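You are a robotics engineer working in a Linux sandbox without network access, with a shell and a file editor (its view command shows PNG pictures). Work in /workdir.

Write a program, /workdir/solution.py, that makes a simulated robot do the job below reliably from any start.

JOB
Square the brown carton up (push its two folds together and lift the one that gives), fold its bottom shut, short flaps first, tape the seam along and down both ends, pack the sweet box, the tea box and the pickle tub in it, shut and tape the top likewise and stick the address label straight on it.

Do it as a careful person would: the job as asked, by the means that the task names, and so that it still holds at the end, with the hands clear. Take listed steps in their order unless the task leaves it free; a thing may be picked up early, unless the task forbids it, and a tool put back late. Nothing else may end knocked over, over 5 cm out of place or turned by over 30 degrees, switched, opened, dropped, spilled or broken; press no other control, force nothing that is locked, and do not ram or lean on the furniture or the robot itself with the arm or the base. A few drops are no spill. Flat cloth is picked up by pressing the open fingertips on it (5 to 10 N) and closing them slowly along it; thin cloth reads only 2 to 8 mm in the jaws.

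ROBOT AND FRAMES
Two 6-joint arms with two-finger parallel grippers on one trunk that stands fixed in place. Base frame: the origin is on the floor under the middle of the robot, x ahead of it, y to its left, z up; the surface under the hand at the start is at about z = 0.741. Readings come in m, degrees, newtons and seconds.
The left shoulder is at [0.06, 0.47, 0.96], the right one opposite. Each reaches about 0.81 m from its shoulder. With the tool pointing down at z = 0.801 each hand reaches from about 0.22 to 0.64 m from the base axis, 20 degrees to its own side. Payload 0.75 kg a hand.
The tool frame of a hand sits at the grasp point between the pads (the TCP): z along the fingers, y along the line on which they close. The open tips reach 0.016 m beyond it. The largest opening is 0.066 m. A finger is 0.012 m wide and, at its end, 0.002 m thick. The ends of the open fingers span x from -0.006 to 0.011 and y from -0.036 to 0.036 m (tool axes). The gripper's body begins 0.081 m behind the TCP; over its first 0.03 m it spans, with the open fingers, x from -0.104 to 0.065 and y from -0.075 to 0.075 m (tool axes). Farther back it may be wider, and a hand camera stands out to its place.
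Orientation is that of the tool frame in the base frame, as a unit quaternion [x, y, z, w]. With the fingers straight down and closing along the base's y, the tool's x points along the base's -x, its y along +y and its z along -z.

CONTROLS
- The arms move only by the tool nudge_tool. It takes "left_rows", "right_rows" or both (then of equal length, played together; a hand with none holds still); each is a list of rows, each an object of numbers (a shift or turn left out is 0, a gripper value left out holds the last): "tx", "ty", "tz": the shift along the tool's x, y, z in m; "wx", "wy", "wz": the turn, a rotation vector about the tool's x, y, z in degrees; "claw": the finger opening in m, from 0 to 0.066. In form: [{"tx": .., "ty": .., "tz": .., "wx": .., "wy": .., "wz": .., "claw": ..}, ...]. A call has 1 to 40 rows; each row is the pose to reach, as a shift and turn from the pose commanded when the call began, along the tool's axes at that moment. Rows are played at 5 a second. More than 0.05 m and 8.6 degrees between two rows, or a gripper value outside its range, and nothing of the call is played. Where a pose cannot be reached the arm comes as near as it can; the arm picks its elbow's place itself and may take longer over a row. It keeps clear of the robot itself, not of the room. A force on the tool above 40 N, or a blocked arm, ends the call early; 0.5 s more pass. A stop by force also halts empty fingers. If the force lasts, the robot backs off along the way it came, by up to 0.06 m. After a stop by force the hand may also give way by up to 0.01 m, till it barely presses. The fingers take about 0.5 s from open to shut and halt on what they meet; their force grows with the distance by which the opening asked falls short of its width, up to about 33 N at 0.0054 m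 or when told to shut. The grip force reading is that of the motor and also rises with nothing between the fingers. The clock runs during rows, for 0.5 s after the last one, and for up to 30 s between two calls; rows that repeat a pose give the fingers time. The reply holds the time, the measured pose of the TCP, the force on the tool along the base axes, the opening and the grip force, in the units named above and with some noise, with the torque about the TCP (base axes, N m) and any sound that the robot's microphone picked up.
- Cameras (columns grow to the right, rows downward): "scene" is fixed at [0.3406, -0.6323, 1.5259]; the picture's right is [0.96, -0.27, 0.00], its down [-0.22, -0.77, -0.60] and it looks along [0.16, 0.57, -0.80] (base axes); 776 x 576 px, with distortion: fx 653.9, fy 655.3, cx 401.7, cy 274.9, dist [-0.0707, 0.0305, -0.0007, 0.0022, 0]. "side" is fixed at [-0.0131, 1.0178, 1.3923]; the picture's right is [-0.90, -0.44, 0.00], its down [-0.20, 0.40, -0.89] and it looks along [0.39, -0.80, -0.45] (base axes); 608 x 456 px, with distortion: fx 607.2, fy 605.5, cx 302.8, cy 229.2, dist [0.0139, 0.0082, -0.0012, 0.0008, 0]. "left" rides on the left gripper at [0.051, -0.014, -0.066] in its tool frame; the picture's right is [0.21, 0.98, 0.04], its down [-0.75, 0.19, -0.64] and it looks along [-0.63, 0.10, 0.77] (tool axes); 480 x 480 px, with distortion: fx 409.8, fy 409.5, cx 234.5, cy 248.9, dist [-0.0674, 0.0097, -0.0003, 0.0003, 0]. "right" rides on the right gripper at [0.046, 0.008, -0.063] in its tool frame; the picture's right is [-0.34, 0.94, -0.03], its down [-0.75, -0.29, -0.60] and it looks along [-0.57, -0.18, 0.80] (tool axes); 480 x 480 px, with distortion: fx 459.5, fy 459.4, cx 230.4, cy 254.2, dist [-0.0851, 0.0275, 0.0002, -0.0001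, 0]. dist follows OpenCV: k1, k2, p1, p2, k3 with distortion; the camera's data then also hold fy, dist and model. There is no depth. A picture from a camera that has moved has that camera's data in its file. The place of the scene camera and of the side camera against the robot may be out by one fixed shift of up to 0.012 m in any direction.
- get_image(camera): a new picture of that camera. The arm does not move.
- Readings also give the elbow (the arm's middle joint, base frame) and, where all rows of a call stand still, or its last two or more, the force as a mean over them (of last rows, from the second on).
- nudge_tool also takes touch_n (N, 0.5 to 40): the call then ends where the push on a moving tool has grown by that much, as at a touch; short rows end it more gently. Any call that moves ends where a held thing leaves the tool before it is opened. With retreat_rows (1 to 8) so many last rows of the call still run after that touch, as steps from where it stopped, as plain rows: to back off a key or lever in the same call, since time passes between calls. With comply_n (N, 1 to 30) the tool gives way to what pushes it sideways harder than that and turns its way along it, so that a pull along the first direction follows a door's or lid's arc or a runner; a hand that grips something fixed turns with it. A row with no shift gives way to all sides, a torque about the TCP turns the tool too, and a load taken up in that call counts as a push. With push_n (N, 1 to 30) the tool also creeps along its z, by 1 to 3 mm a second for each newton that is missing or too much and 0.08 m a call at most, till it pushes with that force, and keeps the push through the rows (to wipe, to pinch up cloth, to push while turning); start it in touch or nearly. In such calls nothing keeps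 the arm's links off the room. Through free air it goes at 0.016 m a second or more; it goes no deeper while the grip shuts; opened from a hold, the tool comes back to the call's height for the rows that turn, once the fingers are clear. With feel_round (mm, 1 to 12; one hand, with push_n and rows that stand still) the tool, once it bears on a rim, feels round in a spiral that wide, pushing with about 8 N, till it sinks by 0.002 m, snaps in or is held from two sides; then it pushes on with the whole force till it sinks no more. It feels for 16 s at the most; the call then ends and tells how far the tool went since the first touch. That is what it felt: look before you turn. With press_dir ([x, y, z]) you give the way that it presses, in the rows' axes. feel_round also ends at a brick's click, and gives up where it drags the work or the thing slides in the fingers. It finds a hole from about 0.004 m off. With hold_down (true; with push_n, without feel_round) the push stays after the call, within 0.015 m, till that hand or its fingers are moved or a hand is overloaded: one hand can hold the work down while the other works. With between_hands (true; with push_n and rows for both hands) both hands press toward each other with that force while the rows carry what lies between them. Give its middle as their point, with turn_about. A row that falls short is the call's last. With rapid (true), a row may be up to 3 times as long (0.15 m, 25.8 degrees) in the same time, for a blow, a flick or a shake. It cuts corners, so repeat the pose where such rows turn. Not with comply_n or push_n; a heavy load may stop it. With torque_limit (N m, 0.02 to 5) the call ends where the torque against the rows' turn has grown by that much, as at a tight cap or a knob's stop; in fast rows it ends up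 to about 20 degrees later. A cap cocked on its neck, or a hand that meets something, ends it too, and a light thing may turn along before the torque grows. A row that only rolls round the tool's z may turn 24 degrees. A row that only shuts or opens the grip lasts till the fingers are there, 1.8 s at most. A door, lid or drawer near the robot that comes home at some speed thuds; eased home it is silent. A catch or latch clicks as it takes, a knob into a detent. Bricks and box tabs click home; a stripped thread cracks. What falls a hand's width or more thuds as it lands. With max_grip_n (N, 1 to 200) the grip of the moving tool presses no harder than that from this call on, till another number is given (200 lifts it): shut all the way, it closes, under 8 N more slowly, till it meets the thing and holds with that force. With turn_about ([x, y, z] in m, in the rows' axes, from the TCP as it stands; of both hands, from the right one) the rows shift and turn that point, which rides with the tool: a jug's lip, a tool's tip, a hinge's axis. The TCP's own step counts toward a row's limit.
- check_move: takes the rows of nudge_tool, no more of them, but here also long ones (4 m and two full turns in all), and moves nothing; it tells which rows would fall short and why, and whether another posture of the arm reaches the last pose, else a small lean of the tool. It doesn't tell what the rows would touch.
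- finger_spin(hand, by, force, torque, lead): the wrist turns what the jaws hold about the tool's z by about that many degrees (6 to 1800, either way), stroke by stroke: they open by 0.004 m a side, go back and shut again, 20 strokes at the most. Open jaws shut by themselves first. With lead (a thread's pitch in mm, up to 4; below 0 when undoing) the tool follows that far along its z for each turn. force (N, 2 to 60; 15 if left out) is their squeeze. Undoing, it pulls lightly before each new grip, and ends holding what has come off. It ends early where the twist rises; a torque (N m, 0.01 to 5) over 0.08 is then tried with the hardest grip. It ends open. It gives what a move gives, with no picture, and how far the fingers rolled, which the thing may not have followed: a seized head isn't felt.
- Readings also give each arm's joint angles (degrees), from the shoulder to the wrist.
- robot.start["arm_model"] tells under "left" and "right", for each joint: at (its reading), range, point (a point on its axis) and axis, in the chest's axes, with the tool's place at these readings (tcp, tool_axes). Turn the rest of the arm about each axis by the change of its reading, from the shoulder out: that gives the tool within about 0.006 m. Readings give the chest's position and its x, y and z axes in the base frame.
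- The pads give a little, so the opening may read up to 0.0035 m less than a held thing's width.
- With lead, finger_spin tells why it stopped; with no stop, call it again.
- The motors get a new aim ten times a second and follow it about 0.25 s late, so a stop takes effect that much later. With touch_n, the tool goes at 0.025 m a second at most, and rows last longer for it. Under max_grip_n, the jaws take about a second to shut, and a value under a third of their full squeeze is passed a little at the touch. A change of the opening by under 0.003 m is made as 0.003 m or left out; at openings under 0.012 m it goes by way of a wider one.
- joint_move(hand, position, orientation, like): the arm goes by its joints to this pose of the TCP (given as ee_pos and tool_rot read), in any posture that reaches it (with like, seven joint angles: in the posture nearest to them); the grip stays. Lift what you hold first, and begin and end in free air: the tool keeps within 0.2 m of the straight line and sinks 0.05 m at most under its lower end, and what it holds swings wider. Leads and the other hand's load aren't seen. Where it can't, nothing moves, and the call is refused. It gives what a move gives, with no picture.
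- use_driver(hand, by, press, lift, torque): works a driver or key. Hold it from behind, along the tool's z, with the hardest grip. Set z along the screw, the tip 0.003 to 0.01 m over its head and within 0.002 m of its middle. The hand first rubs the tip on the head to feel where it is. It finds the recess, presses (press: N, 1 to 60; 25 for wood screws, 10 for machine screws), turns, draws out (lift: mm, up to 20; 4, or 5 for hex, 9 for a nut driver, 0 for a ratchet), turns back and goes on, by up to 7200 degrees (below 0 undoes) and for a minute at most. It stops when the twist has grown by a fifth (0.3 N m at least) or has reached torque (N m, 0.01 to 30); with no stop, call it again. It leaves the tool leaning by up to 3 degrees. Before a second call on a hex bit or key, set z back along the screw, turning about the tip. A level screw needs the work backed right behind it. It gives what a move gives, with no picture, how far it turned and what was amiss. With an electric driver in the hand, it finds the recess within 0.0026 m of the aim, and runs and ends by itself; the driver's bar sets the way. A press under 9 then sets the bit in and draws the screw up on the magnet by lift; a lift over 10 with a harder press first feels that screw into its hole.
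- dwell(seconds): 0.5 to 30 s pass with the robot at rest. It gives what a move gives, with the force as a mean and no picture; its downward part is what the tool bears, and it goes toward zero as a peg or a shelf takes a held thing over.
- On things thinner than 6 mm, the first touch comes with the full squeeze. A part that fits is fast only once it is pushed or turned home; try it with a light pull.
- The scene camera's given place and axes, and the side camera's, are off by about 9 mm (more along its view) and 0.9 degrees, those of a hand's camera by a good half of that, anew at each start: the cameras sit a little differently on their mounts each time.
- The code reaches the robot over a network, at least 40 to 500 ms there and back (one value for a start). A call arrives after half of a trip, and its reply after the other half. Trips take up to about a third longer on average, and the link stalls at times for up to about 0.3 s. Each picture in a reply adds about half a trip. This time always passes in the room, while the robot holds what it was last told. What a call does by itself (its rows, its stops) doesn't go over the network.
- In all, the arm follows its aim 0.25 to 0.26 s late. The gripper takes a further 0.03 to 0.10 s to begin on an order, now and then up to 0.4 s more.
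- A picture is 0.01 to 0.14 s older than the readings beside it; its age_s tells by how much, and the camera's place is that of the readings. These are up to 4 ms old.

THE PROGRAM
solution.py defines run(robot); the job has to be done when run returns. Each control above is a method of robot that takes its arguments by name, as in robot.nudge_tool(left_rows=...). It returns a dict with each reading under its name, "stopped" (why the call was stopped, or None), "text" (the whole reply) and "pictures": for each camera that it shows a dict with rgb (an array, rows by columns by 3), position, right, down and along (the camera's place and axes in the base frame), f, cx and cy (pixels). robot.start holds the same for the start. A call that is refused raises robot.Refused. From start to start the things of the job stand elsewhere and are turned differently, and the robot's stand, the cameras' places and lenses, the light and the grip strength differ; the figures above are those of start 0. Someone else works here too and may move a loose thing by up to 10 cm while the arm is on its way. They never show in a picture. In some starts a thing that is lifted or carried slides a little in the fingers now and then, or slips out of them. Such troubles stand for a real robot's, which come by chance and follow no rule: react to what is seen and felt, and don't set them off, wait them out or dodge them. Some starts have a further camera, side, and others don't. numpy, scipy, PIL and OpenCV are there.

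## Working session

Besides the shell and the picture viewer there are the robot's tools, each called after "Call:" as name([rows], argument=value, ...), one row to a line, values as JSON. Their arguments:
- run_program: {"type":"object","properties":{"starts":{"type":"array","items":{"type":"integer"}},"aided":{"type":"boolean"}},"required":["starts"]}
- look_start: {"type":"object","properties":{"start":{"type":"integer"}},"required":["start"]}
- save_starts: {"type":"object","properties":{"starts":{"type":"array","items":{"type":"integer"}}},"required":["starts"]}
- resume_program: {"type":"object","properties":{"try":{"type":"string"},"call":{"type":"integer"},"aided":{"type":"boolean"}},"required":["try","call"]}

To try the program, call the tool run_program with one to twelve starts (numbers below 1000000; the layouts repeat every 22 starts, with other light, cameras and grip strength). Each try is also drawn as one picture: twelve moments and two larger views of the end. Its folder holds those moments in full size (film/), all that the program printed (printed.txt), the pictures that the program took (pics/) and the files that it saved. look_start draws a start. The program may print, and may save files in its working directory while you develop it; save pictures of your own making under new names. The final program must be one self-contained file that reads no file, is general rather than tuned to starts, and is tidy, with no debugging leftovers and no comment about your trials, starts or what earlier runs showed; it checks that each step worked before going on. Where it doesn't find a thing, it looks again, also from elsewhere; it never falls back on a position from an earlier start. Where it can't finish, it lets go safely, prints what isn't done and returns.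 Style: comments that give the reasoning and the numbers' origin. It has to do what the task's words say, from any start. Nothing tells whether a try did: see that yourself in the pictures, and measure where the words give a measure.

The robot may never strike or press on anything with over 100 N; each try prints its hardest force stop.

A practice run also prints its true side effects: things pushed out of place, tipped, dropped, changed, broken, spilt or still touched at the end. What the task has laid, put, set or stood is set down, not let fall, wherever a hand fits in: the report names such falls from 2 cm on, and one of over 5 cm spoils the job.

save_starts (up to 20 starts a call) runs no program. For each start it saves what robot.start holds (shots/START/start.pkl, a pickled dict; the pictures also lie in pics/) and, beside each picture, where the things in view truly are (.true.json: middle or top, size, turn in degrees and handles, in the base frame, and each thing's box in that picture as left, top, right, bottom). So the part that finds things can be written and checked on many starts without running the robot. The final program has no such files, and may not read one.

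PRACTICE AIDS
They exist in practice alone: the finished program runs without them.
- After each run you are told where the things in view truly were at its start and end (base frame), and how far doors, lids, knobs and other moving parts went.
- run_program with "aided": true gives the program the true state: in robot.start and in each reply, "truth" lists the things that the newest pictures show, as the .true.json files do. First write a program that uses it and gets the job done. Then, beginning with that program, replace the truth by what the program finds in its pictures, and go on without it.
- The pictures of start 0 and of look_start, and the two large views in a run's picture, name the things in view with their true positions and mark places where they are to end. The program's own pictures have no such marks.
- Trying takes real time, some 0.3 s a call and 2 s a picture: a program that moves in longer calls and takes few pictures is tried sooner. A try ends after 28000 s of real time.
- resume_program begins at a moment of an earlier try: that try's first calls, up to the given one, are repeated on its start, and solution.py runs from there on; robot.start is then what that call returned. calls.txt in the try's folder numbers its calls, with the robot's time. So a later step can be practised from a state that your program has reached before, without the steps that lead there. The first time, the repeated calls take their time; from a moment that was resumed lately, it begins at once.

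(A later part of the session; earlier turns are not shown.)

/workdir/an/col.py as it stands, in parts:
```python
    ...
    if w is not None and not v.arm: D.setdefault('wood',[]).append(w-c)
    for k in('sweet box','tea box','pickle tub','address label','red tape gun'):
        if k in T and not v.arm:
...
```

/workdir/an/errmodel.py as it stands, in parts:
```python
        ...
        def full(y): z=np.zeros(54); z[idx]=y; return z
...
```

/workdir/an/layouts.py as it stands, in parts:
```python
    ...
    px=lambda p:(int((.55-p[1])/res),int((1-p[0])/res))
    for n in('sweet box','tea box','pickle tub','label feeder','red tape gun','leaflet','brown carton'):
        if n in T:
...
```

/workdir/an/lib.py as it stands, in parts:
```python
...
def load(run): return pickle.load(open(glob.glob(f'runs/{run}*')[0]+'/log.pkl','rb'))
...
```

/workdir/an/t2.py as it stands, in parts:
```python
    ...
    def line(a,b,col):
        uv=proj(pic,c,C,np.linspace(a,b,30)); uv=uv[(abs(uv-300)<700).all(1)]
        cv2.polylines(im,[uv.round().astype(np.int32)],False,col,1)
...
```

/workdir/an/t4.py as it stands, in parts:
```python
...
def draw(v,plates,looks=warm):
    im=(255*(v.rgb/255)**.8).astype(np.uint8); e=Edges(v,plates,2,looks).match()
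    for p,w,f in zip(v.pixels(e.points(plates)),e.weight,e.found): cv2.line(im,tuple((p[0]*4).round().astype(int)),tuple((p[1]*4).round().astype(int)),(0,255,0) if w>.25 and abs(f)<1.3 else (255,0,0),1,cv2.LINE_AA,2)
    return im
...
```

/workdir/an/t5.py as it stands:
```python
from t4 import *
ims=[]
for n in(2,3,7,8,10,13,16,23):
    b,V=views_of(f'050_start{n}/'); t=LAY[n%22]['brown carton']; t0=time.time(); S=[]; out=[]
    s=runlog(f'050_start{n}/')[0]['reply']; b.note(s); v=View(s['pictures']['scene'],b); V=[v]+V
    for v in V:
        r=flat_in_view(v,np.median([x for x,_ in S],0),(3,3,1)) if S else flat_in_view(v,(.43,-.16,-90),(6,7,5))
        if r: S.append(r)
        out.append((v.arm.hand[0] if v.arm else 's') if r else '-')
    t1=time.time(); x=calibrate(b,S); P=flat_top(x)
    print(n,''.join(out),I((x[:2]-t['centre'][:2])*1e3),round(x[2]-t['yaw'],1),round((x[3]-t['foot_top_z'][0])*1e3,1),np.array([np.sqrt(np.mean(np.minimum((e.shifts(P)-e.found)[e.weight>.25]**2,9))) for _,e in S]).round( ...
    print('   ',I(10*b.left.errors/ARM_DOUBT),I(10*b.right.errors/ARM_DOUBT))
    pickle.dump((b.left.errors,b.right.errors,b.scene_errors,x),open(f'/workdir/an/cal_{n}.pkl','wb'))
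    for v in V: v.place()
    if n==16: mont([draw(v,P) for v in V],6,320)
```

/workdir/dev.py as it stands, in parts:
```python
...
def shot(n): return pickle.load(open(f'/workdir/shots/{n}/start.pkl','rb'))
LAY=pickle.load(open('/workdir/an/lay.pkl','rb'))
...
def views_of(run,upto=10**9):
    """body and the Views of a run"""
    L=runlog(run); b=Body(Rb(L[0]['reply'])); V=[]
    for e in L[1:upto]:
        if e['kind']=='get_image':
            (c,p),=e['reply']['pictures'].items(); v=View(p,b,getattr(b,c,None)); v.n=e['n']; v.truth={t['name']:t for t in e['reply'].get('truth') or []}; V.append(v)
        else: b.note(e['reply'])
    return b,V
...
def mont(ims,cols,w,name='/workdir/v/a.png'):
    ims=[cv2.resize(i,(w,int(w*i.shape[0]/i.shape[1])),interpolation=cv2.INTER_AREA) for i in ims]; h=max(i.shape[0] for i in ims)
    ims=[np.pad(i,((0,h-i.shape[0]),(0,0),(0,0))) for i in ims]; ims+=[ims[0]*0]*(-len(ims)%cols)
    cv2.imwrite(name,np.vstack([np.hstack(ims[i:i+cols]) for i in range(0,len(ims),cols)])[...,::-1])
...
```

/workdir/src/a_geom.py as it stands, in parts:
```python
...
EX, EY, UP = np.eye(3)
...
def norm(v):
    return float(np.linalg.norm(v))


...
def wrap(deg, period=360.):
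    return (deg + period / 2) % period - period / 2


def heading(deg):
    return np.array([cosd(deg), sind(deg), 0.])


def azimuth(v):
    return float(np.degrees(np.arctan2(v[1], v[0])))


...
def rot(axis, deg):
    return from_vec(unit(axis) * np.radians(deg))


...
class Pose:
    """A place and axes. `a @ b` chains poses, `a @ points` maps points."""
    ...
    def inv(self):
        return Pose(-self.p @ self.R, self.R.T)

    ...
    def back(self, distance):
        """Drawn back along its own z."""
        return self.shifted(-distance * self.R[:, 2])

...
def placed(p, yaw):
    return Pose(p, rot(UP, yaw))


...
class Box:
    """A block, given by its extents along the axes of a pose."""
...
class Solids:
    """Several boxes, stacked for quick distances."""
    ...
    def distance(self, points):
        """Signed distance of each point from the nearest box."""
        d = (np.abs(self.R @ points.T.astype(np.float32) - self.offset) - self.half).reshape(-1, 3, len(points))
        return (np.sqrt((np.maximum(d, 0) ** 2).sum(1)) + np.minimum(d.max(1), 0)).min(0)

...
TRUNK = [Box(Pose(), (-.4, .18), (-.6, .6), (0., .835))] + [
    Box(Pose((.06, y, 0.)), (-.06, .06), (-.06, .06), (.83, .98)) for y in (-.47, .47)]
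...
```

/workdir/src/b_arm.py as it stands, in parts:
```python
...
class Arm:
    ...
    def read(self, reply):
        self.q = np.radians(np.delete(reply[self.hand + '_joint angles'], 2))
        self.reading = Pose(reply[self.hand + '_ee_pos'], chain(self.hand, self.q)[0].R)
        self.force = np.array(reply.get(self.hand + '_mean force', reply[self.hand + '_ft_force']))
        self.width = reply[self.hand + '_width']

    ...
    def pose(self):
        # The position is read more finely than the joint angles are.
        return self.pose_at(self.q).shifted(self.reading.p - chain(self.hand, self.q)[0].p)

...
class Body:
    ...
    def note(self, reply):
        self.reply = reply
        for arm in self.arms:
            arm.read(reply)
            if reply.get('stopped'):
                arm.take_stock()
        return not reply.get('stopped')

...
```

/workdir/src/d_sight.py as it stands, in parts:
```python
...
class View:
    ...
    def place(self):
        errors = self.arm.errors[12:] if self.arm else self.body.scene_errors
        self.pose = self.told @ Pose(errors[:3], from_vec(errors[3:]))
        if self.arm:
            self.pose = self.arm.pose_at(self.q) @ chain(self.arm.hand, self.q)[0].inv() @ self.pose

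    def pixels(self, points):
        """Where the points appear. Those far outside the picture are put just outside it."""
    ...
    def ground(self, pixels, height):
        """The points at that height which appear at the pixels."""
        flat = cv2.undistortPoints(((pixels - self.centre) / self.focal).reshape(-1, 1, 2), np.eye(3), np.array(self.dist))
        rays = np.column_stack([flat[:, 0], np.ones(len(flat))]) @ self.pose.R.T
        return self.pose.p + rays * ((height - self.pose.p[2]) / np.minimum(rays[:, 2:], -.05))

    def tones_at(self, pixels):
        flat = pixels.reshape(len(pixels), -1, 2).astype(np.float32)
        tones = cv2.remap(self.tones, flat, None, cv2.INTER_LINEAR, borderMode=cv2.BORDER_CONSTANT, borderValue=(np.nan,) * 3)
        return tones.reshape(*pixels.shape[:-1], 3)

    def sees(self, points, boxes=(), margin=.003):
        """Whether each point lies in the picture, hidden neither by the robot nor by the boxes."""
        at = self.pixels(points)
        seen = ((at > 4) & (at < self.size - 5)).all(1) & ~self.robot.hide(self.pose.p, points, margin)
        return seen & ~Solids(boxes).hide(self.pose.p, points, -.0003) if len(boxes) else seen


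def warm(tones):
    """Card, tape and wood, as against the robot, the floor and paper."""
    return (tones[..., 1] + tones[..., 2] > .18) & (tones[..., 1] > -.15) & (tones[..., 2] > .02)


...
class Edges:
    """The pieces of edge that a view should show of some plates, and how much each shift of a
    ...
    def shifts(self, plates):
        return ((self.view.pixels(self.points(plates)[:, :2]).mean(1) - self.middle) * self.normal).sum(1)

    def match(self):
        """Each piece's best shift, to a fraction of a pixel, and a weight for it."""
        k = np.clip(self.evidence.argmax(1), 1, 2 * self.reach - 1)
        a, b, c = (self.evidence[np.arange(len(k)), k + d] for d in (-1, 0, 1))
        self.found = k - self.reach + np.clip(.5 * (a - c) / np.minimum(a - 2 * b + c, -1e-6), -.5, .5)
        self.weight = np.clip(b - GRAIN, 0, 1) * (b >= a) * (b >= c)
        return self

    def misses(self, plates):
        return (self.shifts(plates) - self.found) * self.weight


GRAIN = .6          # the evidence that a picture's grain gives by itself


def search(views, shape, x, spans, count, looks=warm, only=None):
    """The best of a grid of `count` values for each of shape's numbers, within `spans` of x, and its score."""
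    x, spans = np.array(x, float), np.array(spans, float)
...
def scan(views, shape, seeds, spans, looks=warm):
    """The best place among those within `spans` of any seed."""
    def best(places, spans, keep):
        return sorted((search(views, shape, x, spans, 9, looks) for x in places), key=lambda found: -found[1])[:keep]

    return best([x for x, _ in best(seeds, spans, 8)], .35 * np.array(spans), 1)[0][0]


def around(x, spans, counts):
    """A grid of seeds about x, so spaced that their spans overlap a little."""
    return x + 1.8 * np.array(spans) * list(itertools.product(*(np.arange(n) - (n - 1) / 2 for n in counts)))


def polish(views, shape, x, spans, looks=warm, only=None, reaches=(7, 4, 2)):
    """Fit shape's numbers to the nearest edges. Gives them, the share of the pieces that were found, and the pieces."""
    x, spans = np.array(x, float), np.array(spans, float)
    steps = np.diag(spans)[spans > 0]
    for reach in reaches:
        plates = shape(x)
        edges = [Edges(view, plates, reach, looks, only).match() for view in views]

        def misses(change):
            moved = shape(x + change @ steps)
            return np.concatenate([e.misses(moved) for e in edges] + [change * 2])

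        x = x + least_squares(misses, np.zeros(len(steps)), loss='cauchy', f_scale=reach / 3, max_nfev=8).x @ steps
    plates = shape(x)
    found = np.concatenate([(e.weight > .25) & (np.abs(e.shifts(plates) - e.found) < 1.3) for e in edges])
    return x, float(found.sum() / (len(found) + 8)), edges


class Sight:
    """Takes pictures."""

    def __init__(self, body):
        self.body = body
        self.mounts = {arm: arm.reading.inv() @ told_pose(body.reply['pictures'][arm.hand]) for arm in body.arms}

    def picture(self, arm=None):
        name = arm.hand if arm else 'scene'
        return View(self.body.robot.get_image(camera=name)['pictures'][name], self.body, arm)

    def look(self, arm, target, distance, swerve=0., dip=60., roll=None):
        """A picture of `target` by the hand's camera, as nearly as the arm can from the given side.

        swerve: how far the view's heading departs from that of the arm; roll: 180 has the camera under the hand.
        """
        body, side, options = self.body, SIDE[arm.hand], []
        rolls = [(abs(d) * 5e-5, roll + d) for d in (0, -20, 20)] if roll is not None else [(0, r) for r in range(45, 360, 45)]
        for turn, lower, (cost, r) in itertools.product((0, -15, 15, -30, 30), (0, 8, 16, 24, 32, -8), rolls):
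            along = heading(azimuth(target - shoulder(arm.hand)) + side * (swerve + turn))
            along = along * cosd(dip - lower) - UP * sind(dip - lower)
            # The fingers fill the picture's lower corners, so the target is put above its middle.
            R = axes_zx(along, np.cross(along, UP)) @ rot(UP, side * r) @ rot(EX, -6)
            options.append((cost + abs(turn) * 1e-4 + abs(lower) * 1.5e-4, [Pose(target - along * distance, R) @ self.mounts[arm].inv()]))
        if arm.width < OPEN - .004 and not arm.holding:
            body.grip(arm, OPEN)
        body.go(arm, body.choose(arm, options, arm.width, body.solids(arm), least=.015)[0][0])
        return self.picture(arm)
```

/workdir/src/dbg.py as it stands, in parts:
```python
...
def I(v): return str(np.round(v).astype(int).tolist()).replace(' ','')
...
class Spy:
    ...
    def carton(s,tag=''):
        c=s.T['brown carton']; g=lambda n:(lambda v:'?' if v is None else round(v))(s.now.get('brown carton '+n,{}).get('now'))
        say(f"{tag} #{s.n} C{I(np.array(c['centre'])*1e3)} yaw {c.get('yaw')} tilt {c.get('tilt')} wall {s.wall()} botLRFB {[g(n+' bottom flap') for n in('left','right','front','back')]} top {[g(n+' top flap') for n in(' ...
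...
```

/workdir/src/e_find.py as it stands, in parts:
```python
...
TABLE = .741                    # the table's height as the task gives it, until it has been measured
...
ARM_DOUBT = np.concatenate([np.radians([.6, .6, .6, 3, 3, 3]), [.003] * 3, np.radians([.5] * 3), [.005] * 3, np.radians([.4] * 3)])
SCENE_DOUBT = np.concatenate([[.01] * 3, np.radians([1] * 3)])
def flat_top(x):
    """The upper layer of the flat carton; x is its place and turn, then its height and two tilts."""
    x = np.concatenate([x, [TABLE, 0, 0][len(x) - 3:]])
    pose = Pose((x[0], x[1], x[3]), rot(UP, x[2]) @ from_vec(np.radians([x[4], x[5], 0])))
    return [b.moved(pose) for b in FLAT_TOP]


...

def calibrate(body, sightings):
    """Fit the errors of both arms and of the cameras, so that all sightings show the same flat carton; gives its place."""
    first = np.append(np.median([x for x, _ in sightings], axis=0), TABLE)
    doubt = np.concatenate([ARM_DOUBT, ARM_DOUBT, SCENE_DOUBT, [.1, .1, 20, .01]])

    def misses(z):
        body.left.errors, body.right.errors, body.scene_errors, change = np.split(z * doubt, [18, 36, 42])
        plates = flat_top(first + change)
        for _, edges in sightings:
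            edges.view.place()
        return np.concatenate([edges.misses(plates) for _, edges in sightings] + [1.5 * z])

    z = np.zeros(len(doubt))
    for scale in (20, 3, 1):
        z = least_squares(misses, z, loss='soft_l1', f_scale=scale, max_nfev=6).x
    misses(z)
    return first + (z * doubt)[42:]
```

View /workdir/v/a.png

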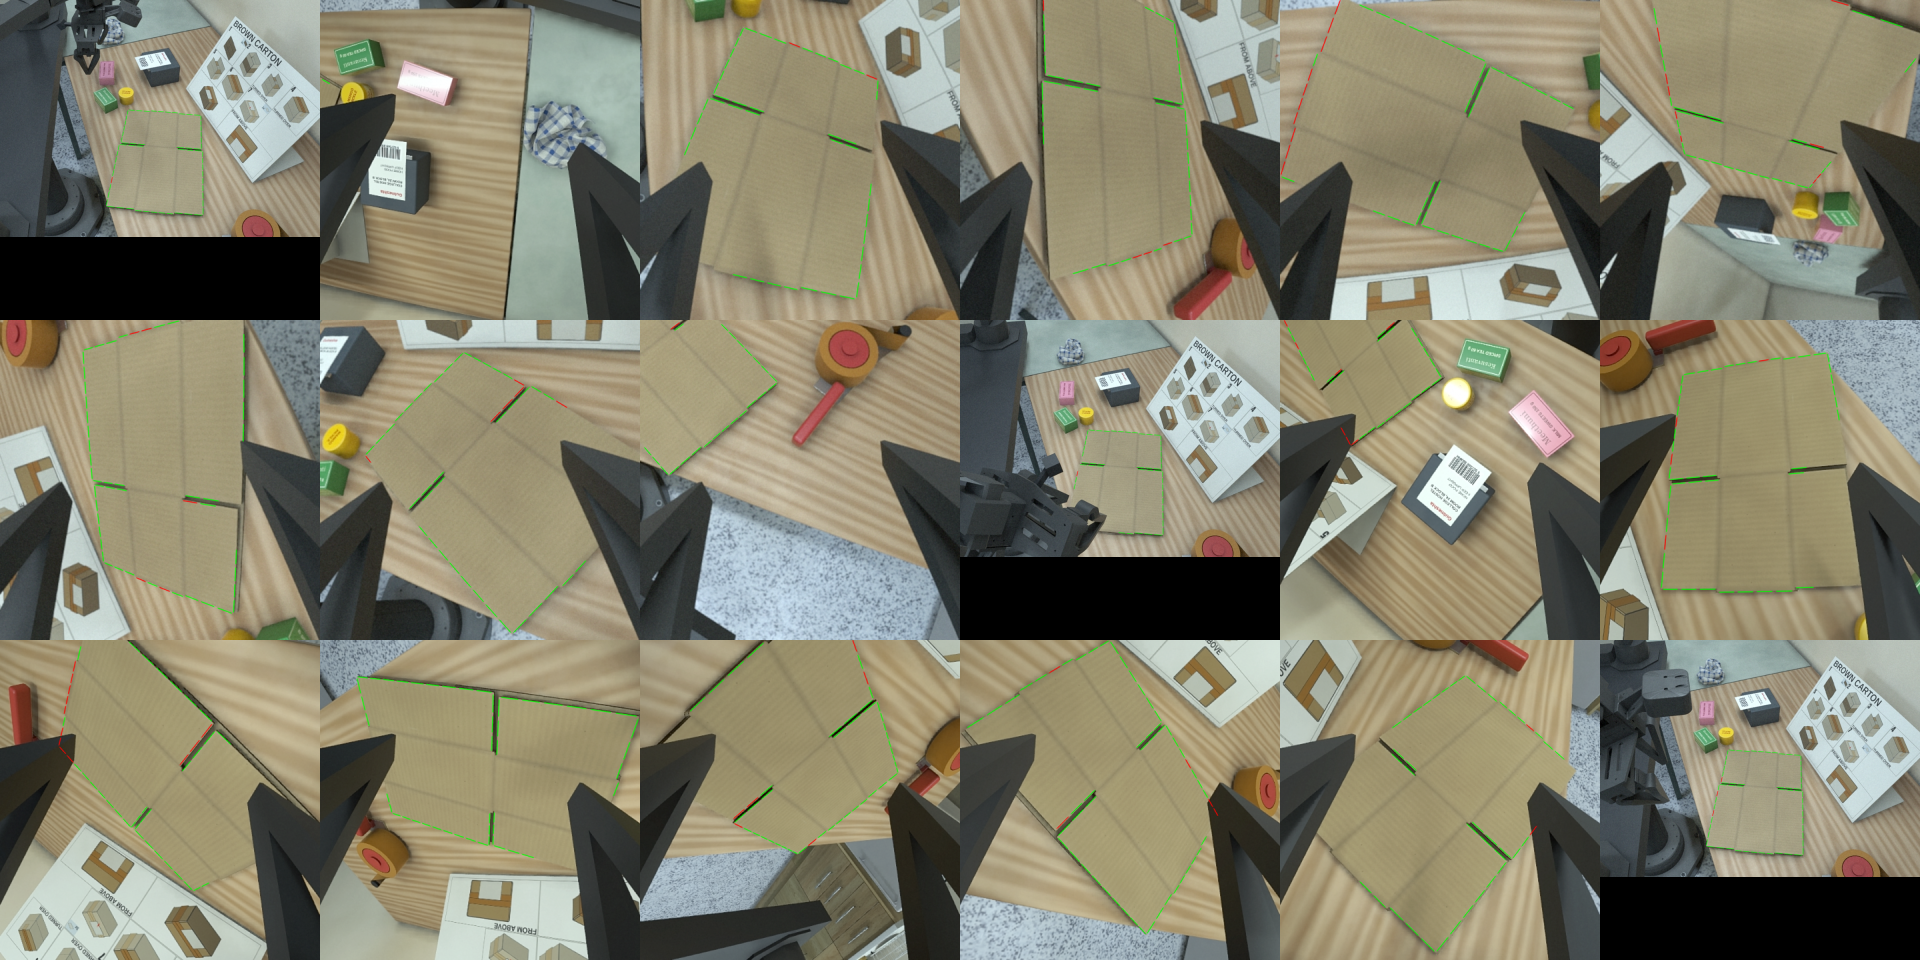

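```bash
cd /workdir && python3 - <<'EOF'
s=open('src/e_find.py').read()
a=s.index('def calibrate')
s=s[:a]+'''def calibrate(body, sightings, views):
    """Fit the errors of both arms and of the cameras, so that all views show the same flat carton.

    Gives the carton's place and the views that agree with it.
    """
    first = np.append(np.median([x for x, _ in sightings], axis=0), TABLE)
    doubt = np.concatenate([ARM_DOUBT, ARM_DOUBT, SCENE_DOUBT, [.1, .1, 20, .01]])
    edges = [e for _, e in sightings]

    def shape(z):
        body.left.errors, body.right.errors, body.scene_errors, change = np.split(z * doubt, [18, 36, 42])
        for view in views:
            view.place()
        return flat_top(first + change)

    def misses(z):
        plates = shape(z)
        return np.concatenate([e.misses(plates) for e in edges] + [1.5 * z])

    z = np.zeros(len(doubt))
    for scale, reach in ((20, 0), (3, 0), (1, 6), (1, 3), (.7, 2)):
        z = least_squares(misses, z, loss='soft_l1', f_scale=scale, max_nfev=6).x
        if reach:
            plates = shape(z)
            edges = [Edges(view, plates, reach).match() for view in views]
    return first + (z * doubt)[42:], [e.view for e in edges if e.share(plates) > .45]
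'''
open('src/e_find.py','w').write(s)
s=open('src/d_sight.py').read()
s=s.replace('''        return (self.shifts(plates) - self.found) * self.weight
''','''        return (self.shifts(plates) - self.found) * self.weight

    def hits(self, plates):
        return (self.weight > .25) & (np.abs(self.shifts(plates) - self.found) < 1.3)

    def share(self, plates):
        return self.hits(plates).sum() / (len(self.found) + 8)
''')
s=s.replace('''    found = np.concatenate([(e.weight > .25) & (np.abs(e.shifts(plates) - e.found) < 1.3) for e in edges])
''','''    found = np.concatenate([e.hits(plates) for e in edges])
''')
open('src/d_sight.py','w').write(s)
s=open('an/t5.py').read()
s=s.replace("x=calibrate(b,S)","x,good=calibrate(b,S,V); out+=[' ']+['+' if v in good else '-' for v in V]").replace("(3,3,1)","(3,3,2)").replace("np.array([np.sqrt(np.mean(np.minimum((e.shifts(P)-e.found)[e.weight>.25]**2,9))) for _,e in S]).round(1),","").replace("    print('   ',I","    #print('   ',I")
open('an/t5.py','w').write(s)
EOF
./py an/t5.py; cat > an/t6.py <<'EOF'
from t4 import *
def cal_views(n):
    b,V=views_of(f'050_start{n}/'); b.left.errors,b.right.errors,b.scene_errors,x=pickle.load(open(f'/workdir/an/cal_{n}.pkl','rb'))
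    for v in V: v.place()
    return b,V,x
if __name__=='__main__':
  ims=[]
  for n in(7,10,16,3):
    b,V,x=cal_views(n); P=flat_top(x); pts=np.concatenate([p.pose@(np.random.uniform(-.8,.8,(20,3))*p.half) for p in P]); W={}
    for v in V:
        ok=v.sees(pts)
        if ok.sum()>20: W.setdefault(v.arm,[]).append(np.median(v.tones_at(v.pixels(pts[ok])),0))
    print(n,[(np.mean(w,0),np.std(w,0)) for w in W.values()])
    for v in(V[0],V[7],V[8],V[9]):
        t=cv2.GaussianBlur(v.tones,(0,0),1)-np.median(W[v.arm],0)+[0,.19,.27]; t=t.reshape(-1,3); im=np.full((400,400,3),128,np.uint8)
        for k in np.arange(-.5,2,.5): cv2.line(im,(int(150+160*k),0),(int(150+160*k),400),(0,0,0)); cv2.line(im,(0,int(320-160*k)),(400,int(320-160*k)),(0,0,0))
        k=t[:,0]>-1.3; im[np.clip(320-160*t[k,2],0,399).astype(int),np.clip(150+160*t[k,1],0,399).astype(int)]=v.rgb.reshape(-1,3)[k]; ims+=[im]
  mont(ims,4,400)
EOF
./py an/t6.py
```

```text
2 s---rrr-rslllll-ls +-++++++++++++++++ [1,-7] -1.3 -1.2 3.0 2.7
3 s-rrrrrr--llll-lls +-+++++++-++++++++ [-4,1] -0.3 -0.4 3.0 3.0
7 s-rrrrrrrslll +-+++++++++++ [1,-6] -0.6 -2.0 2.3 2.3
8 s-rrrrrrrsll- +-++++++++++- [-1,-2] -0.3 1.4 2.2 2.0
10 sl--rrrrrsllllllls ++++++++++++++++++ [2,0] 0.1 0.5 2.9 2.9
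13 s-r-rrrrrsllll-lls +-++++++++++++++++ [-4,1] -0.3 1.7 3.0 3.1
16 s-rrrrrrrsllllllls +-++++++++++++++++ [-10,3] -0.0 -1.4 3.2 2.7
23 s-rrrrrrrsllllllls +-++++++++++++++++ [3,5] -0.1 0.3 2.9 3.0
7 [(array([4.86, 0.1 , 0.3 ], dtype=float32), array([0.04, 0.  , 0.  ], dtype=float32)), (array([4.84, 0.1 , 0.3 ], dtype=float32), array([0., 0., 0.], dtype=float32)), (array([4.72, 0.25, 0.25], dtype=float32), array([0.02, 0.  , 0.  ], dtype=float32))]
10 [(array([4.73, 0.17, 0.23], dtype=float32), array([0.03, 0.  , 0.  ], dtype=float32)), (array([4.86, 0.26, 0.26], dtype=float32), array([0.06, 0.  , 0.  ], dtype=float32)), (array([4.77, 0.1 , 0.32], dtype=float32), array([0.01, 0.  , 0.  ], dtype=float32))]
16 [(array([4.83, 0.07, 0.29], dtype=float32), array([0.05, 0.  , 0.  ], dtype=float32)), (array([4.93, 0.04, 0.22], dtype=float32), array([0.01, 0.  , 0.  ], dtype=float32)), (array([4.82, 0.08, 0.35], dtype=float32), array([0.03, 0.  , 0.  ], dtype=float32))]
3 [(array([4.59, 0.1 , 0.18], dtype=float32), array([0.04, 0.  , 0.  ], dtype=float32)), (array([4.77, 0.16, 0.16], dtype=float32), array([0.01, 0.  , 0.  ], dtype=float32)), (array([4.67, 0.21, 0.19], dtype=float32), array([0.05, 0.  , 0.  ], dtype=float32))]
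```

View /workdir/v/a.png

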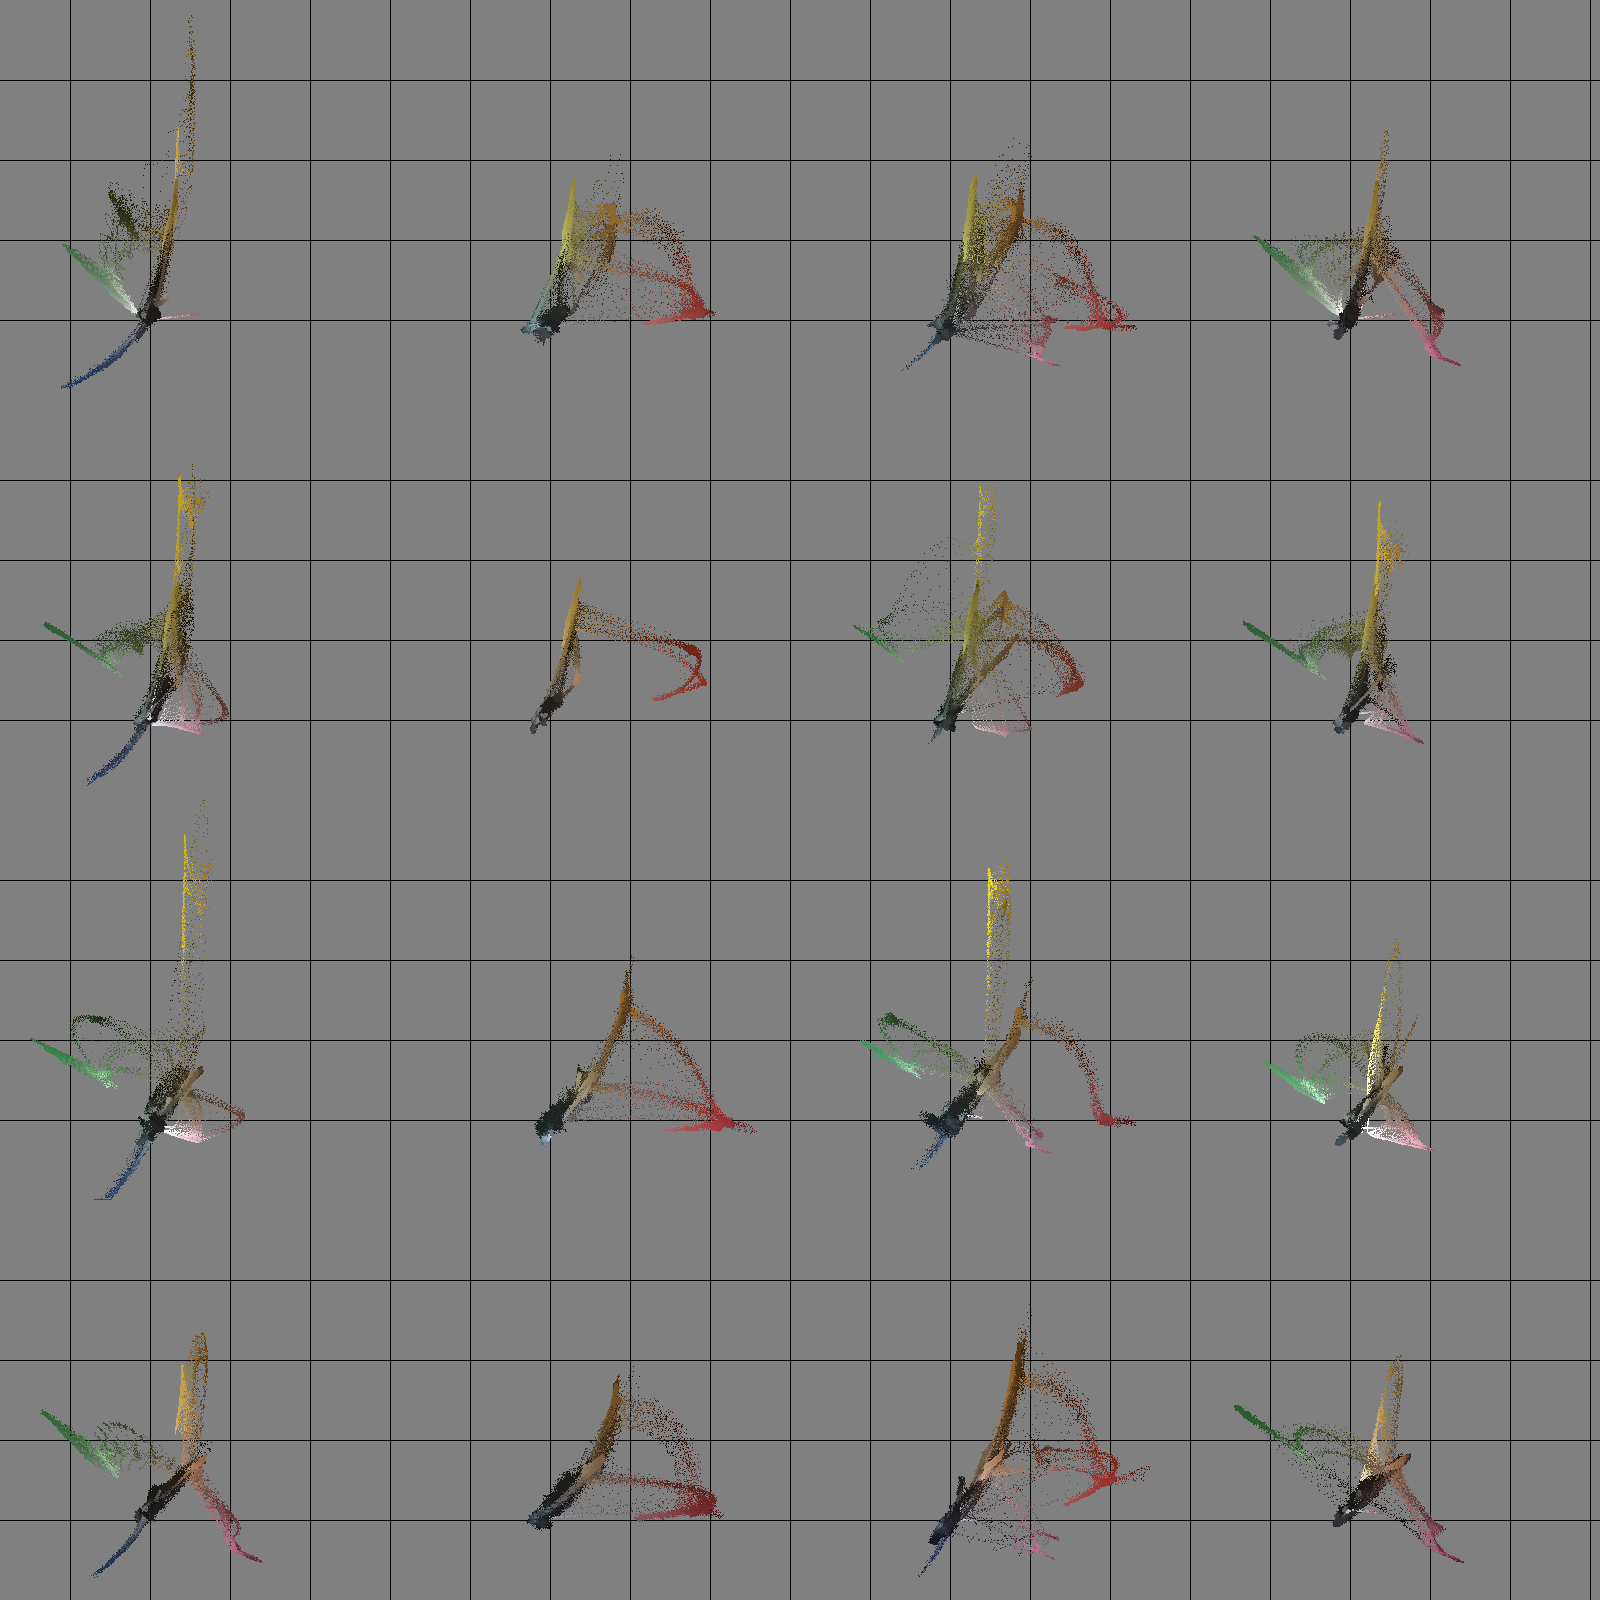

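```bash
cd /workdir && python3 - <<'EOF'
from dev import *
for n in('address label','label feeder','red tape gun'): print(n,{tuple(T[n]['size']) for T in LAY.values() if n in T},{round(T[n]['centre'][2]-T['brown carton']['foot_top_z'][0],3) for T in LAY.values() if n in T})
s=open('src/d_sight.py').read()
s=s.replace('''class Sight:
    """Takes pictures."""

    def __init__(self, body):
        self.body = body
''','''BEARINGS = np.array([heading(a)[:2] for a in range(0, 360, 12)])


def fit_outline(sightings, corners, x, doubt, blinds):
    """Fit x so that corners(x) fill the convex outline of the pixels in each (view, pixels).

    Where the picture's border, the robot or one of the boxes `blinds` may cut the outline, the
    thing may be larger. Gives x, the usual miss (m) and how many whole outlines it rests on.
    """
    x, doubt, measures = np.array(x, float), np.array(doubt), []
    first = corners(x)
    for view, pixels in sightings:
        reach = pixels @ BEARINGS.T
        beyond = view.ground(pixels[reach.argmax(0)] + 3 * BEARINGS, first[:, 2].mean())
        measures.append((view, reach.max(0) + .5, view.sees(beyond, blinds), norm(first.mean(0) - view.pose.p) / view.focal[0]))

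    def misses(change):
        points = corners(x + change * doubt)
        over = [((view.pixels(points) @ BEARINGS.T).max(0) - reach, whole) for view, reach, whole, _ in measures]
        return np.concatenate([np.where(whole, d, np.minimum(d, 0)) for d, whole in over] + [3 * change])

    change = np.zeros(len(x))
    for scale in (10, 1.5):
        change = least_squares(misses, change, loss='cauchy' if scale < 2 else 'soft_l1', f_scale=scale, max_nfev=25).x
    whole = np.concatenate([m[2] for m in measures])
    metres = np.abs(misses(change)[:-len(x)]) * np.repeat([m[3] for m in measures], len(BEARINGS))
    return x + change * doubt, float(np.minimum(metres[whole], .006).mean()) if whole.any() else 1., whole.sum() / len(BEARINGS)


CARD_TONE = np.array([0, .19, .27])         # the carton's colour against white paper


class Sight:
    """Takes pictures, and picks out colours in them."""

    def __init__(self, body):
        self.body = body
        self.casts = {}         # each camera's colour cast
        self.wood = 0.          # the yellowest that the table gets
''')
s+='''
    def learn_colours(self, views, card, wood):
        """From points that lie on the carton and on the bare table."""
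        def tones(view, points):
            return view.tones_at(view.pixels(points))[view.sees(points)]

        for arm in {view.arm for view in views}:
            seen = np.concatenate([tones(view, card) for view in views if view.arm is arm])
            self.casts[arm] = (np.median(seen, axis=0) - CARD_TONE) * [0, 1, 1]
        self.wood = np.percentile(np.concatenate([tones(view, wood) - self.casts[view.arm] for view in views])[:, 2], 96)

    def coloured(self, view, colour):
        """A mask of the pixels that have this colour."""
        light, red, yellow = cv2.split(cv2.GaussianBlur(view.tones, (0, 0), .7) - np.float32(self.casts.get(view.arm, 0)))
        lit = light > 3.2
        if colour == 'green':
            return lit & (red < .15 * yellow - .12) & (yellow > .06)
        if colour == 'pink':
            return lit & (red - yellow > .12) & (red > .1) & (red < .78)
        if colour == 'red':
            return lit & (red - .25 * yellow > .55)
        if colour == 'tape':
            return lit & (red > .17 + .2 * yellow) & (red < .6) & (yellow > .5)
        # The exposure follows the scene, so brightness is judged against that of wood and card.
        table = warm(view.tones)
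        light = light - (np.percentile(light[table], 70) if table.mean() > .02 else 4.9)
        if colour == 'white':
            return (np.abs(red) < .13) & (np.abs(yellow) < .16) & (light > -.1)
        # Yellow; where the lamp glares on it, it is nearly white.
        return lit & (red > -.03) & (red < .17 + .2 * yellow) & (np.maximum(yellow - self.wood, 0) / .14 + np.maximum(light, 0) / .33 > 1)

    def patches(self, view, colour, height):
        """For each patch of that colour: its outline in pixels, and the middle and area that it has if it lies at that height."""
        mask = cv2.morphologyEx(self.coloured(view, colour).astype(np.uint8), cv2.MORPH_CLOSE, np.ones((3, 3)))
        mask = cv2.morphologyEx(mask, cv2.MORPH_OPEN, np.ones((3, 3)))
        for contour in cv2.findContours(mask, cv2.RETR_EXTERNAL, cv2.CHAIN_APPROX_SIMPLE)[0]:
            if cv2.contourArea(contour) > 60:
                pixels = cv2.convexHull(contour)[:, 0].astype(float)
                shape = cv2.moments(view.ground(pixels, height)[:, :2].astype(np.float32) * 1e3)
                if shape['m00'] > 0:
                    yield pixels, np.array([shape['m10'], shape['m01']]) / shape['m00'] / 1e3, shape['m00'] / 1e6
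'''
open('src/d_sight.py','w').write(s)
open('src/c_things.py','a').write('''

def block(x, y, z):
    return np.array(list(itertools.product(x, y, z)))


def disc(centre, radius):
    return np.array([centre + radius * heading(a) for a in range(0, 360, 12)])


def drum(pose, radius, z):
    """A cylinder as four boxes."""
    return [Box(pose @ placed((0, 0, 0), a), (-.96 * radius, .96 * radius), (-.38 * radius, .38 * radius), z) for a in (0, 45, 90, 135)]


class Thing:
    """A loose thing, known by its colour. Its pose lies on the table under its middle."""

    period = 360.               # the turn after which it looks the same

    def __init__(self, name, colour, size):
        self.name, self.colour, self.size, self.pose = name, colour, np.array(size), None
        self.area = size[0] * size[1]

    def boxes(self, pose=None):
        x, y, z = self.size
        return [Box(pose or self.pose, (-x / 2, x / 2), (-y / 2, y / 2), (0, z))]


class Packet(Thing):
    period = 180.

    def corners(self, size):
        return block((-.5, .5), (-.5, .5), (0, 1)) * size


class Tub(Thing):
    period = 30.

    def corners(self, size):
        return np.concatenate([disc(UP * size[2] * h, size[0] * r) for h, r in ((0, .45), (.75, .5), (1, .5))])

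    def boxes(self, pose=None):
        return drum(pose or self.pose, self.size[0] / 2, (0, self.size[2]))


class Label(Thing):
    """The label on its feeder; x points from its free end to the feeder's back."""

    period = 180.

    def corners(self, size):
        return block((-.5, .5), (-.5, .5), (1,)) * size

    def boxes(self, pose=None):
        return [Box(pose or self.pose, (-.035, .087), (-.061, .061), (0, self.size[2])),
                Box(pose or self.pose, (-.057, 0), (-.038, .038), self.size[2] + np.array([-.002, 0]))]


class Gun(Thing):
    """The tape gun, lying on its side; x runs from the handle to the nose. Its red parts are the hub and the handle."""

    def corners(self, size):
        return np.concatenate([disc(np.array([.037, .0095, .056]), .037), block((-.153, -.03), (-.026, -.008), (.016, .043))])

    def boxes(self, pose=None):
        pose = pose or self.pose
        return [Box(pose, (-.153, -.02), (-.027, -.007), (.012, .046)), Box(pose, (.09, .153), (-.062, .02), (0, .058)),
                *drum(pose @ Pose((.037, .0095, 0)), .055, (0, .055))]


def leaflet_sheet(x):
    """An A3 sheet that leans back, given by the middle and the heading of its lower edge, and the table's height."""
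    return [Box(Pose((x[0], x[1], x[3]), rot(UP, x[2]) @ rot(EY, -62)), (0, .297), (-.21, .21), (0, .001))]


def table_top(x):
    """Given by its near left corner, the heading of its left edge and its height."""
    return [Box(placed((x[0], x[1], x[3]), x[2]), (0, .6), (-1.15, 0), (-.001, 0))]
''')
open('src/e_find.py','a').write('''

class Bench:
    """What is known of the table and of the things on it."""

    def __init__(self, body):
        self.body, self.sight, self.height = body, Sight(body), TABLE
        # The usual sizes; the true ones are measured.
        self.goods = [Packet('sweet box', 'pink', (.1, .055, .036)), Packet('tea box', 'green', (.081, .05, .04)),
                      Tub('pickle tub', 'yellow', (.056, .056, .043))]
        self.label = Label('address label', 'white', (.114, .076, .075))
        self.gun = Gun('tape gun', 'red', (.07, .06, .055))

    def enter(self, thing, pose):
        thing.pose = pose
        self.body.things[thing.name] = thing.boxes()

    def spot(self, thing, views, measure=False):
        """Find the thing in the views and note its place (and size); False if they do not show it well."""
        top = self.height + thing.size[2]
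        others = [b for name, boxes in self.body.things.items() if name not in (thing.name, 'table', 'counter') for b in boxes]
        taken = Solids([b for name in ('leaflet', 'counter', 'tape gun') if name != thing.name for b in self.body.things.get(name, [])] + TRUNK)
        patches = [(view, *patch) for view in views for patch in self.sight.patches(view, thing.colour, top)
                   if .15 < patch[2] / thing.area < 4.5 and taken.distance(np.array([[*patch[1], top]]))[0] > .005]

        def support(middle):
            return sum(max([min(area / thing.area, 1) for v, _, m, area in patches if v is view and norm(m - middle) < .04] + [0])
                       for view in views)

        def corners(x):
            return placed((x[0], x[1], self.height), x[2]) @ thing.corners(x[3:] if measure else thing.size)

        fits, tried = [], []
        for middle in sorted((patch[2] for patch in patches), key=support, reverse=True):
            if len(tried) == 4 or any(norm(middle - m) < .04 for m in tried):
                continue
            tried.append(middle)
            radius = np.linalg.norm(thing.corners(thing.size)[:, :2], axis=1).max() + .01
            sightings = [(view, np.concatenate(near)) for view in views
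                         if (near := [pixels for v, pixels, m, _ in patches if v is view and norm(m - middle) < radius])]
            for yaw in np.arange(-60, min(thing.period - 60, 90), 60):
                x, miss, seen = fit_outline(sightings, corners, [*middle, yaw, *(thing.size if measure else [])],
                                            [.1, .1, 200] + [.003] * 3 * measure, others)
                if miss < .0028 and seen > .6 + .6 * measure:
                    fits.append((seen * (.004 - miss), x, miss, seen))
        if not fits:
            return False
        x = max(fits, key=lambda fit: fit[0])[1]
        self.last = max(fits, key=lambda fit: fit[0])[2:]
        if measure:
            thing.size = x[[3, 3, 5]] if isinstance(thing, Tub) else x[3:]
        self.enter(thing, placed((x[0], x[1], self.height), wrap(x[2], thing.period)))
        return True

    def find_furniture(self, views, flat):
        """The table's near and left edges, and the leaflet that stands behind the carton."""
        def find(shape, guess, counts, looks):
            spans = (.03, .03, 5, 0)
            x = scan(views, shape, around([*guess, self.height], spans, (*counts, 1)), spans, looks)
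            return polish(views, shape, x, spans, looks)[:2]

        x, share = find(table_top, (.26, .37, 0), (5, 7, 3), warm)
        self.dbg = [x, share]
        self.table = placed((x[0], x[1], self.height), x[2])
        self.body.things['table'] = [Box(Pose(), (.1, 1.3), (-1.2, 1), (.6, self.height))]
        # Things lie on the counter to the left, too.
        self.body.things['counter'] = [Box(self.table, (0, .7), (-.01, .5), (0, .055))]
        x, share = find(leaflet_sheet, (flat[0] + .25, flat[1] - .09, 0), (5, 8, 5), pale)
        self.dbg += [x, share]
        foot = placed((x[0], x[1], self.height), x[2])
        self.body.things['leaflet'] = [Box(foot @ Pose(R=rot(EY, -62)), (0, .3), (-.212, .212), (-.16, .002))]
''')
EOF
cat > an/t7.py <<'EOF'
from t6 import *
ims=[]
for n in(2,3,7,8,10,13,16,23):
    b,V,x=cal_views(n); T=LAY[n%22]; t=T['brown carton']; b.note(shot(n)); B=Bench(b); B.height=x[3]; t0=time.time()
    gauge=placed(np.r_[t['centre'][:2],t['foot_top_z'][0]],t['yaw'])@placed(x[[0,1,3]],x[2]).inv()
    B.find_furniture(V,x); t1=time.time(); print(n,*B.dbg,'leaflet' in T and I(placed(T['leaflet']['centre'],T['leaflet']['yaw']+90).inv()@gauge@B.dbg[2][[0,1,3]]*1e3),round(t1-t0,1))
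    P=flat_top(x); B.sight.learn_colours(V,np.concatenate([p.pose@(block((-.6,0,.6),(-.6,0,.6),(1,))*p.half) for p in P]),B.table@block(np.arange(.02,.45,.013),np.arange(-.5,-.02,.03),(0,)))
    out=[]
    for g,name in zip([B.gun,B.label]+B.goods,('red tape gun','address label','sweet box','tea box','pickle tub')):
        ok=B.spot(g,V,g is not B.gun); t=T.get(name)
        out.append(f"{name[:3]} "+(f"{I((gauge@g.pose.p-t['centre'])[:2]*1e3)}{wrap(azimuth((gauge@g.pose).R[:,0])-t['yaw'],90):.0f} s{I((np.sort(g.size)-np.sort(t['size']))*1e3) if g in B.goods else I(g.size*1e3)*(g is B.label)} m{B.last[0]*1e3:.1f} n{B.last[1]:.1f}" if ok else 'NONE'))
    print('  ',' | '.join(out),round(time.time()-t1,1))
    v=[v for v in V if not v.arm][-1]; ims+=[draw(v,table_top(B.dbg[0]))//2+draw(v,leaflet_sheet(B.dbg[2]),pale)//2]
mont(ims,4,450)
EOF
./py an/t7.py
```

```text
address label {(0.076, 0.114, 0.0)} {0.075, 0.076}
label feeder {(0.12, 0.118, 0.075)} {0.038, 0.037}
red tape gun {(0.307, 0.125, 0.058)} {0.029}
2 [0.22 0.31 5.37 0.74] 0.5215686274509804 [ 0.7  -0.22 -2.73  0.74] 0.4801980198019802 False 8.7
   red [2,1]2 s m0.7 n3.6 | add [-1,0]-1 s[76,114,75] m1.0 n2.0 | swe [-1,-1]1 s[4,-3,-2] m1.0 n3.8 | tea [-1,0]1 s[3,-2,-5] m1.7 n3.4 | pic [-3,1]6 s[1,-1,-1] m0.6 n1.5 2.0
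3 [ 0.29  0.45 -5.75  0.75] 0.5257270693512305 [ 0.65 -0.27 -1.65  0.75] 0.5 False 8.2
   red [2,1]2 s m1.6 n5.1 | add [-1,1]-0 s[74,113,75] m1.0 n2.9 | swe [-3,0]-0 s[2,-1,0] m0.8 n2.5 | tea [-2,-1]1 s[4,-2,-4] m1.2 n2.4 | pic [0,0]3 s[3,-2,-2] m2.7 n3.4 2.0
7 [0.22 0.3  1.63 0.74] 0.46204620462046203 [ 0.62 -0.38  2.01  0.74] 0.42483660130718953 [-93,0,-133] 6.3
   red [1,0]1 s m1.7 n3.1 | add [-1,-1]0 s[114,76,75] m0.8 n1.6 | swe [-1,-1]-0 s[1,-3,-3] m1.0 n4.6 | tea [0,-2]-0 s[1,-2,-2] m1.9 n2.2 | pic NONE 1.7
8 [  0.27   0.29 -12.21   0.74] 0.45384615384615384 [ 0.48 -0.4  -9.44  0.74] 0.43317972350230416 [-93,0,-133] 5.8
   red [0,0]1 s m2.2 n2.5 | add [-2,-2]0 s[114,77,76] m1.5 n2.8 | swe [1,-2]-0 s[3,-2,-2] m1.2 n3.6 | tea [0,-2]1 s[3,-2,-3] m1.1 n2.9 | pic [1,0]5 s[1,0,0] m1.4 n3.4 2.2
10 [ 0.25  0.38 11.41  0.75] 0.32701421800947866 [ 0.83 -0.21 12.95  0.75] 0.5931372549019608 False 7.9
   red [0,1]2 s m2.0 n4.5 | add [1,1]1 s[115,77,74] m1.4 n2.7 | swe [0,0]-1 s[3,-4,-5] m1.6 n4.5 | tea [1,-1]0 s[3,-5,-3] m1.9 n5.0 | pic [2,0]15 s[2,-4,-4] m2.4 n4.5 1.9
13 [ 0.35  0.43 -4.25  0.74] 0.47572815533980584 [ 0.76 -0.22 -4.62  0.74] 0.4723618090452261 False 7.7
   red [1,0]2 s m1.8 n3.3 | add [-1,1]-0 s[114,77,75] m1.4 n3.7 | swe [-2,1]0 s[3,-2,-3] m1.4 n4.2 | tea [-1,1]-1 s[4,-4,-3] m1.2 n4.6 | pic [0,1]4 s[2,-1,-1] m2.1 n3.9 1.8
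16 [ 0.16  0.32 13.38  0.73] 0.5406427221172023 [ 0.67 -0.13 15.01  0.73] 0.5317220543806647 [-94,0,-133] 9.0
   red [1,0]0 s m2.7 n6.2 | add [0,-1]1 s[77,114,76] m0.9 n3.9 | swe [0,0]0 s[3,1,0] m1.1 n4.7 | tea [0,-1]2 s[3,-3,-5] m1.2 n5.6 | pic [0,0]11 s[3,-1,-1] m0.9 n5.4 2.0
23 [0.23 0.39 5.71 0.75] 0.343804537521815 [ 0.64 -0.17  8.47  0.75] 0.3460207612456747 [-92,1,-132] 8.9
   red [5,0]1 s m1.4 n3.9 | add [-2,1]0 s[113,77,75] m1.9 n4.9 | swe [-3,-2]-0 s[3,-1,-2] m1.3 n5.0 | tea [-2,-1]2 s[2,-2,-3] m1.1 n5.5 | pic [-3,0]23 s[-1,0,0] m1.0 n3.6 2.4
```

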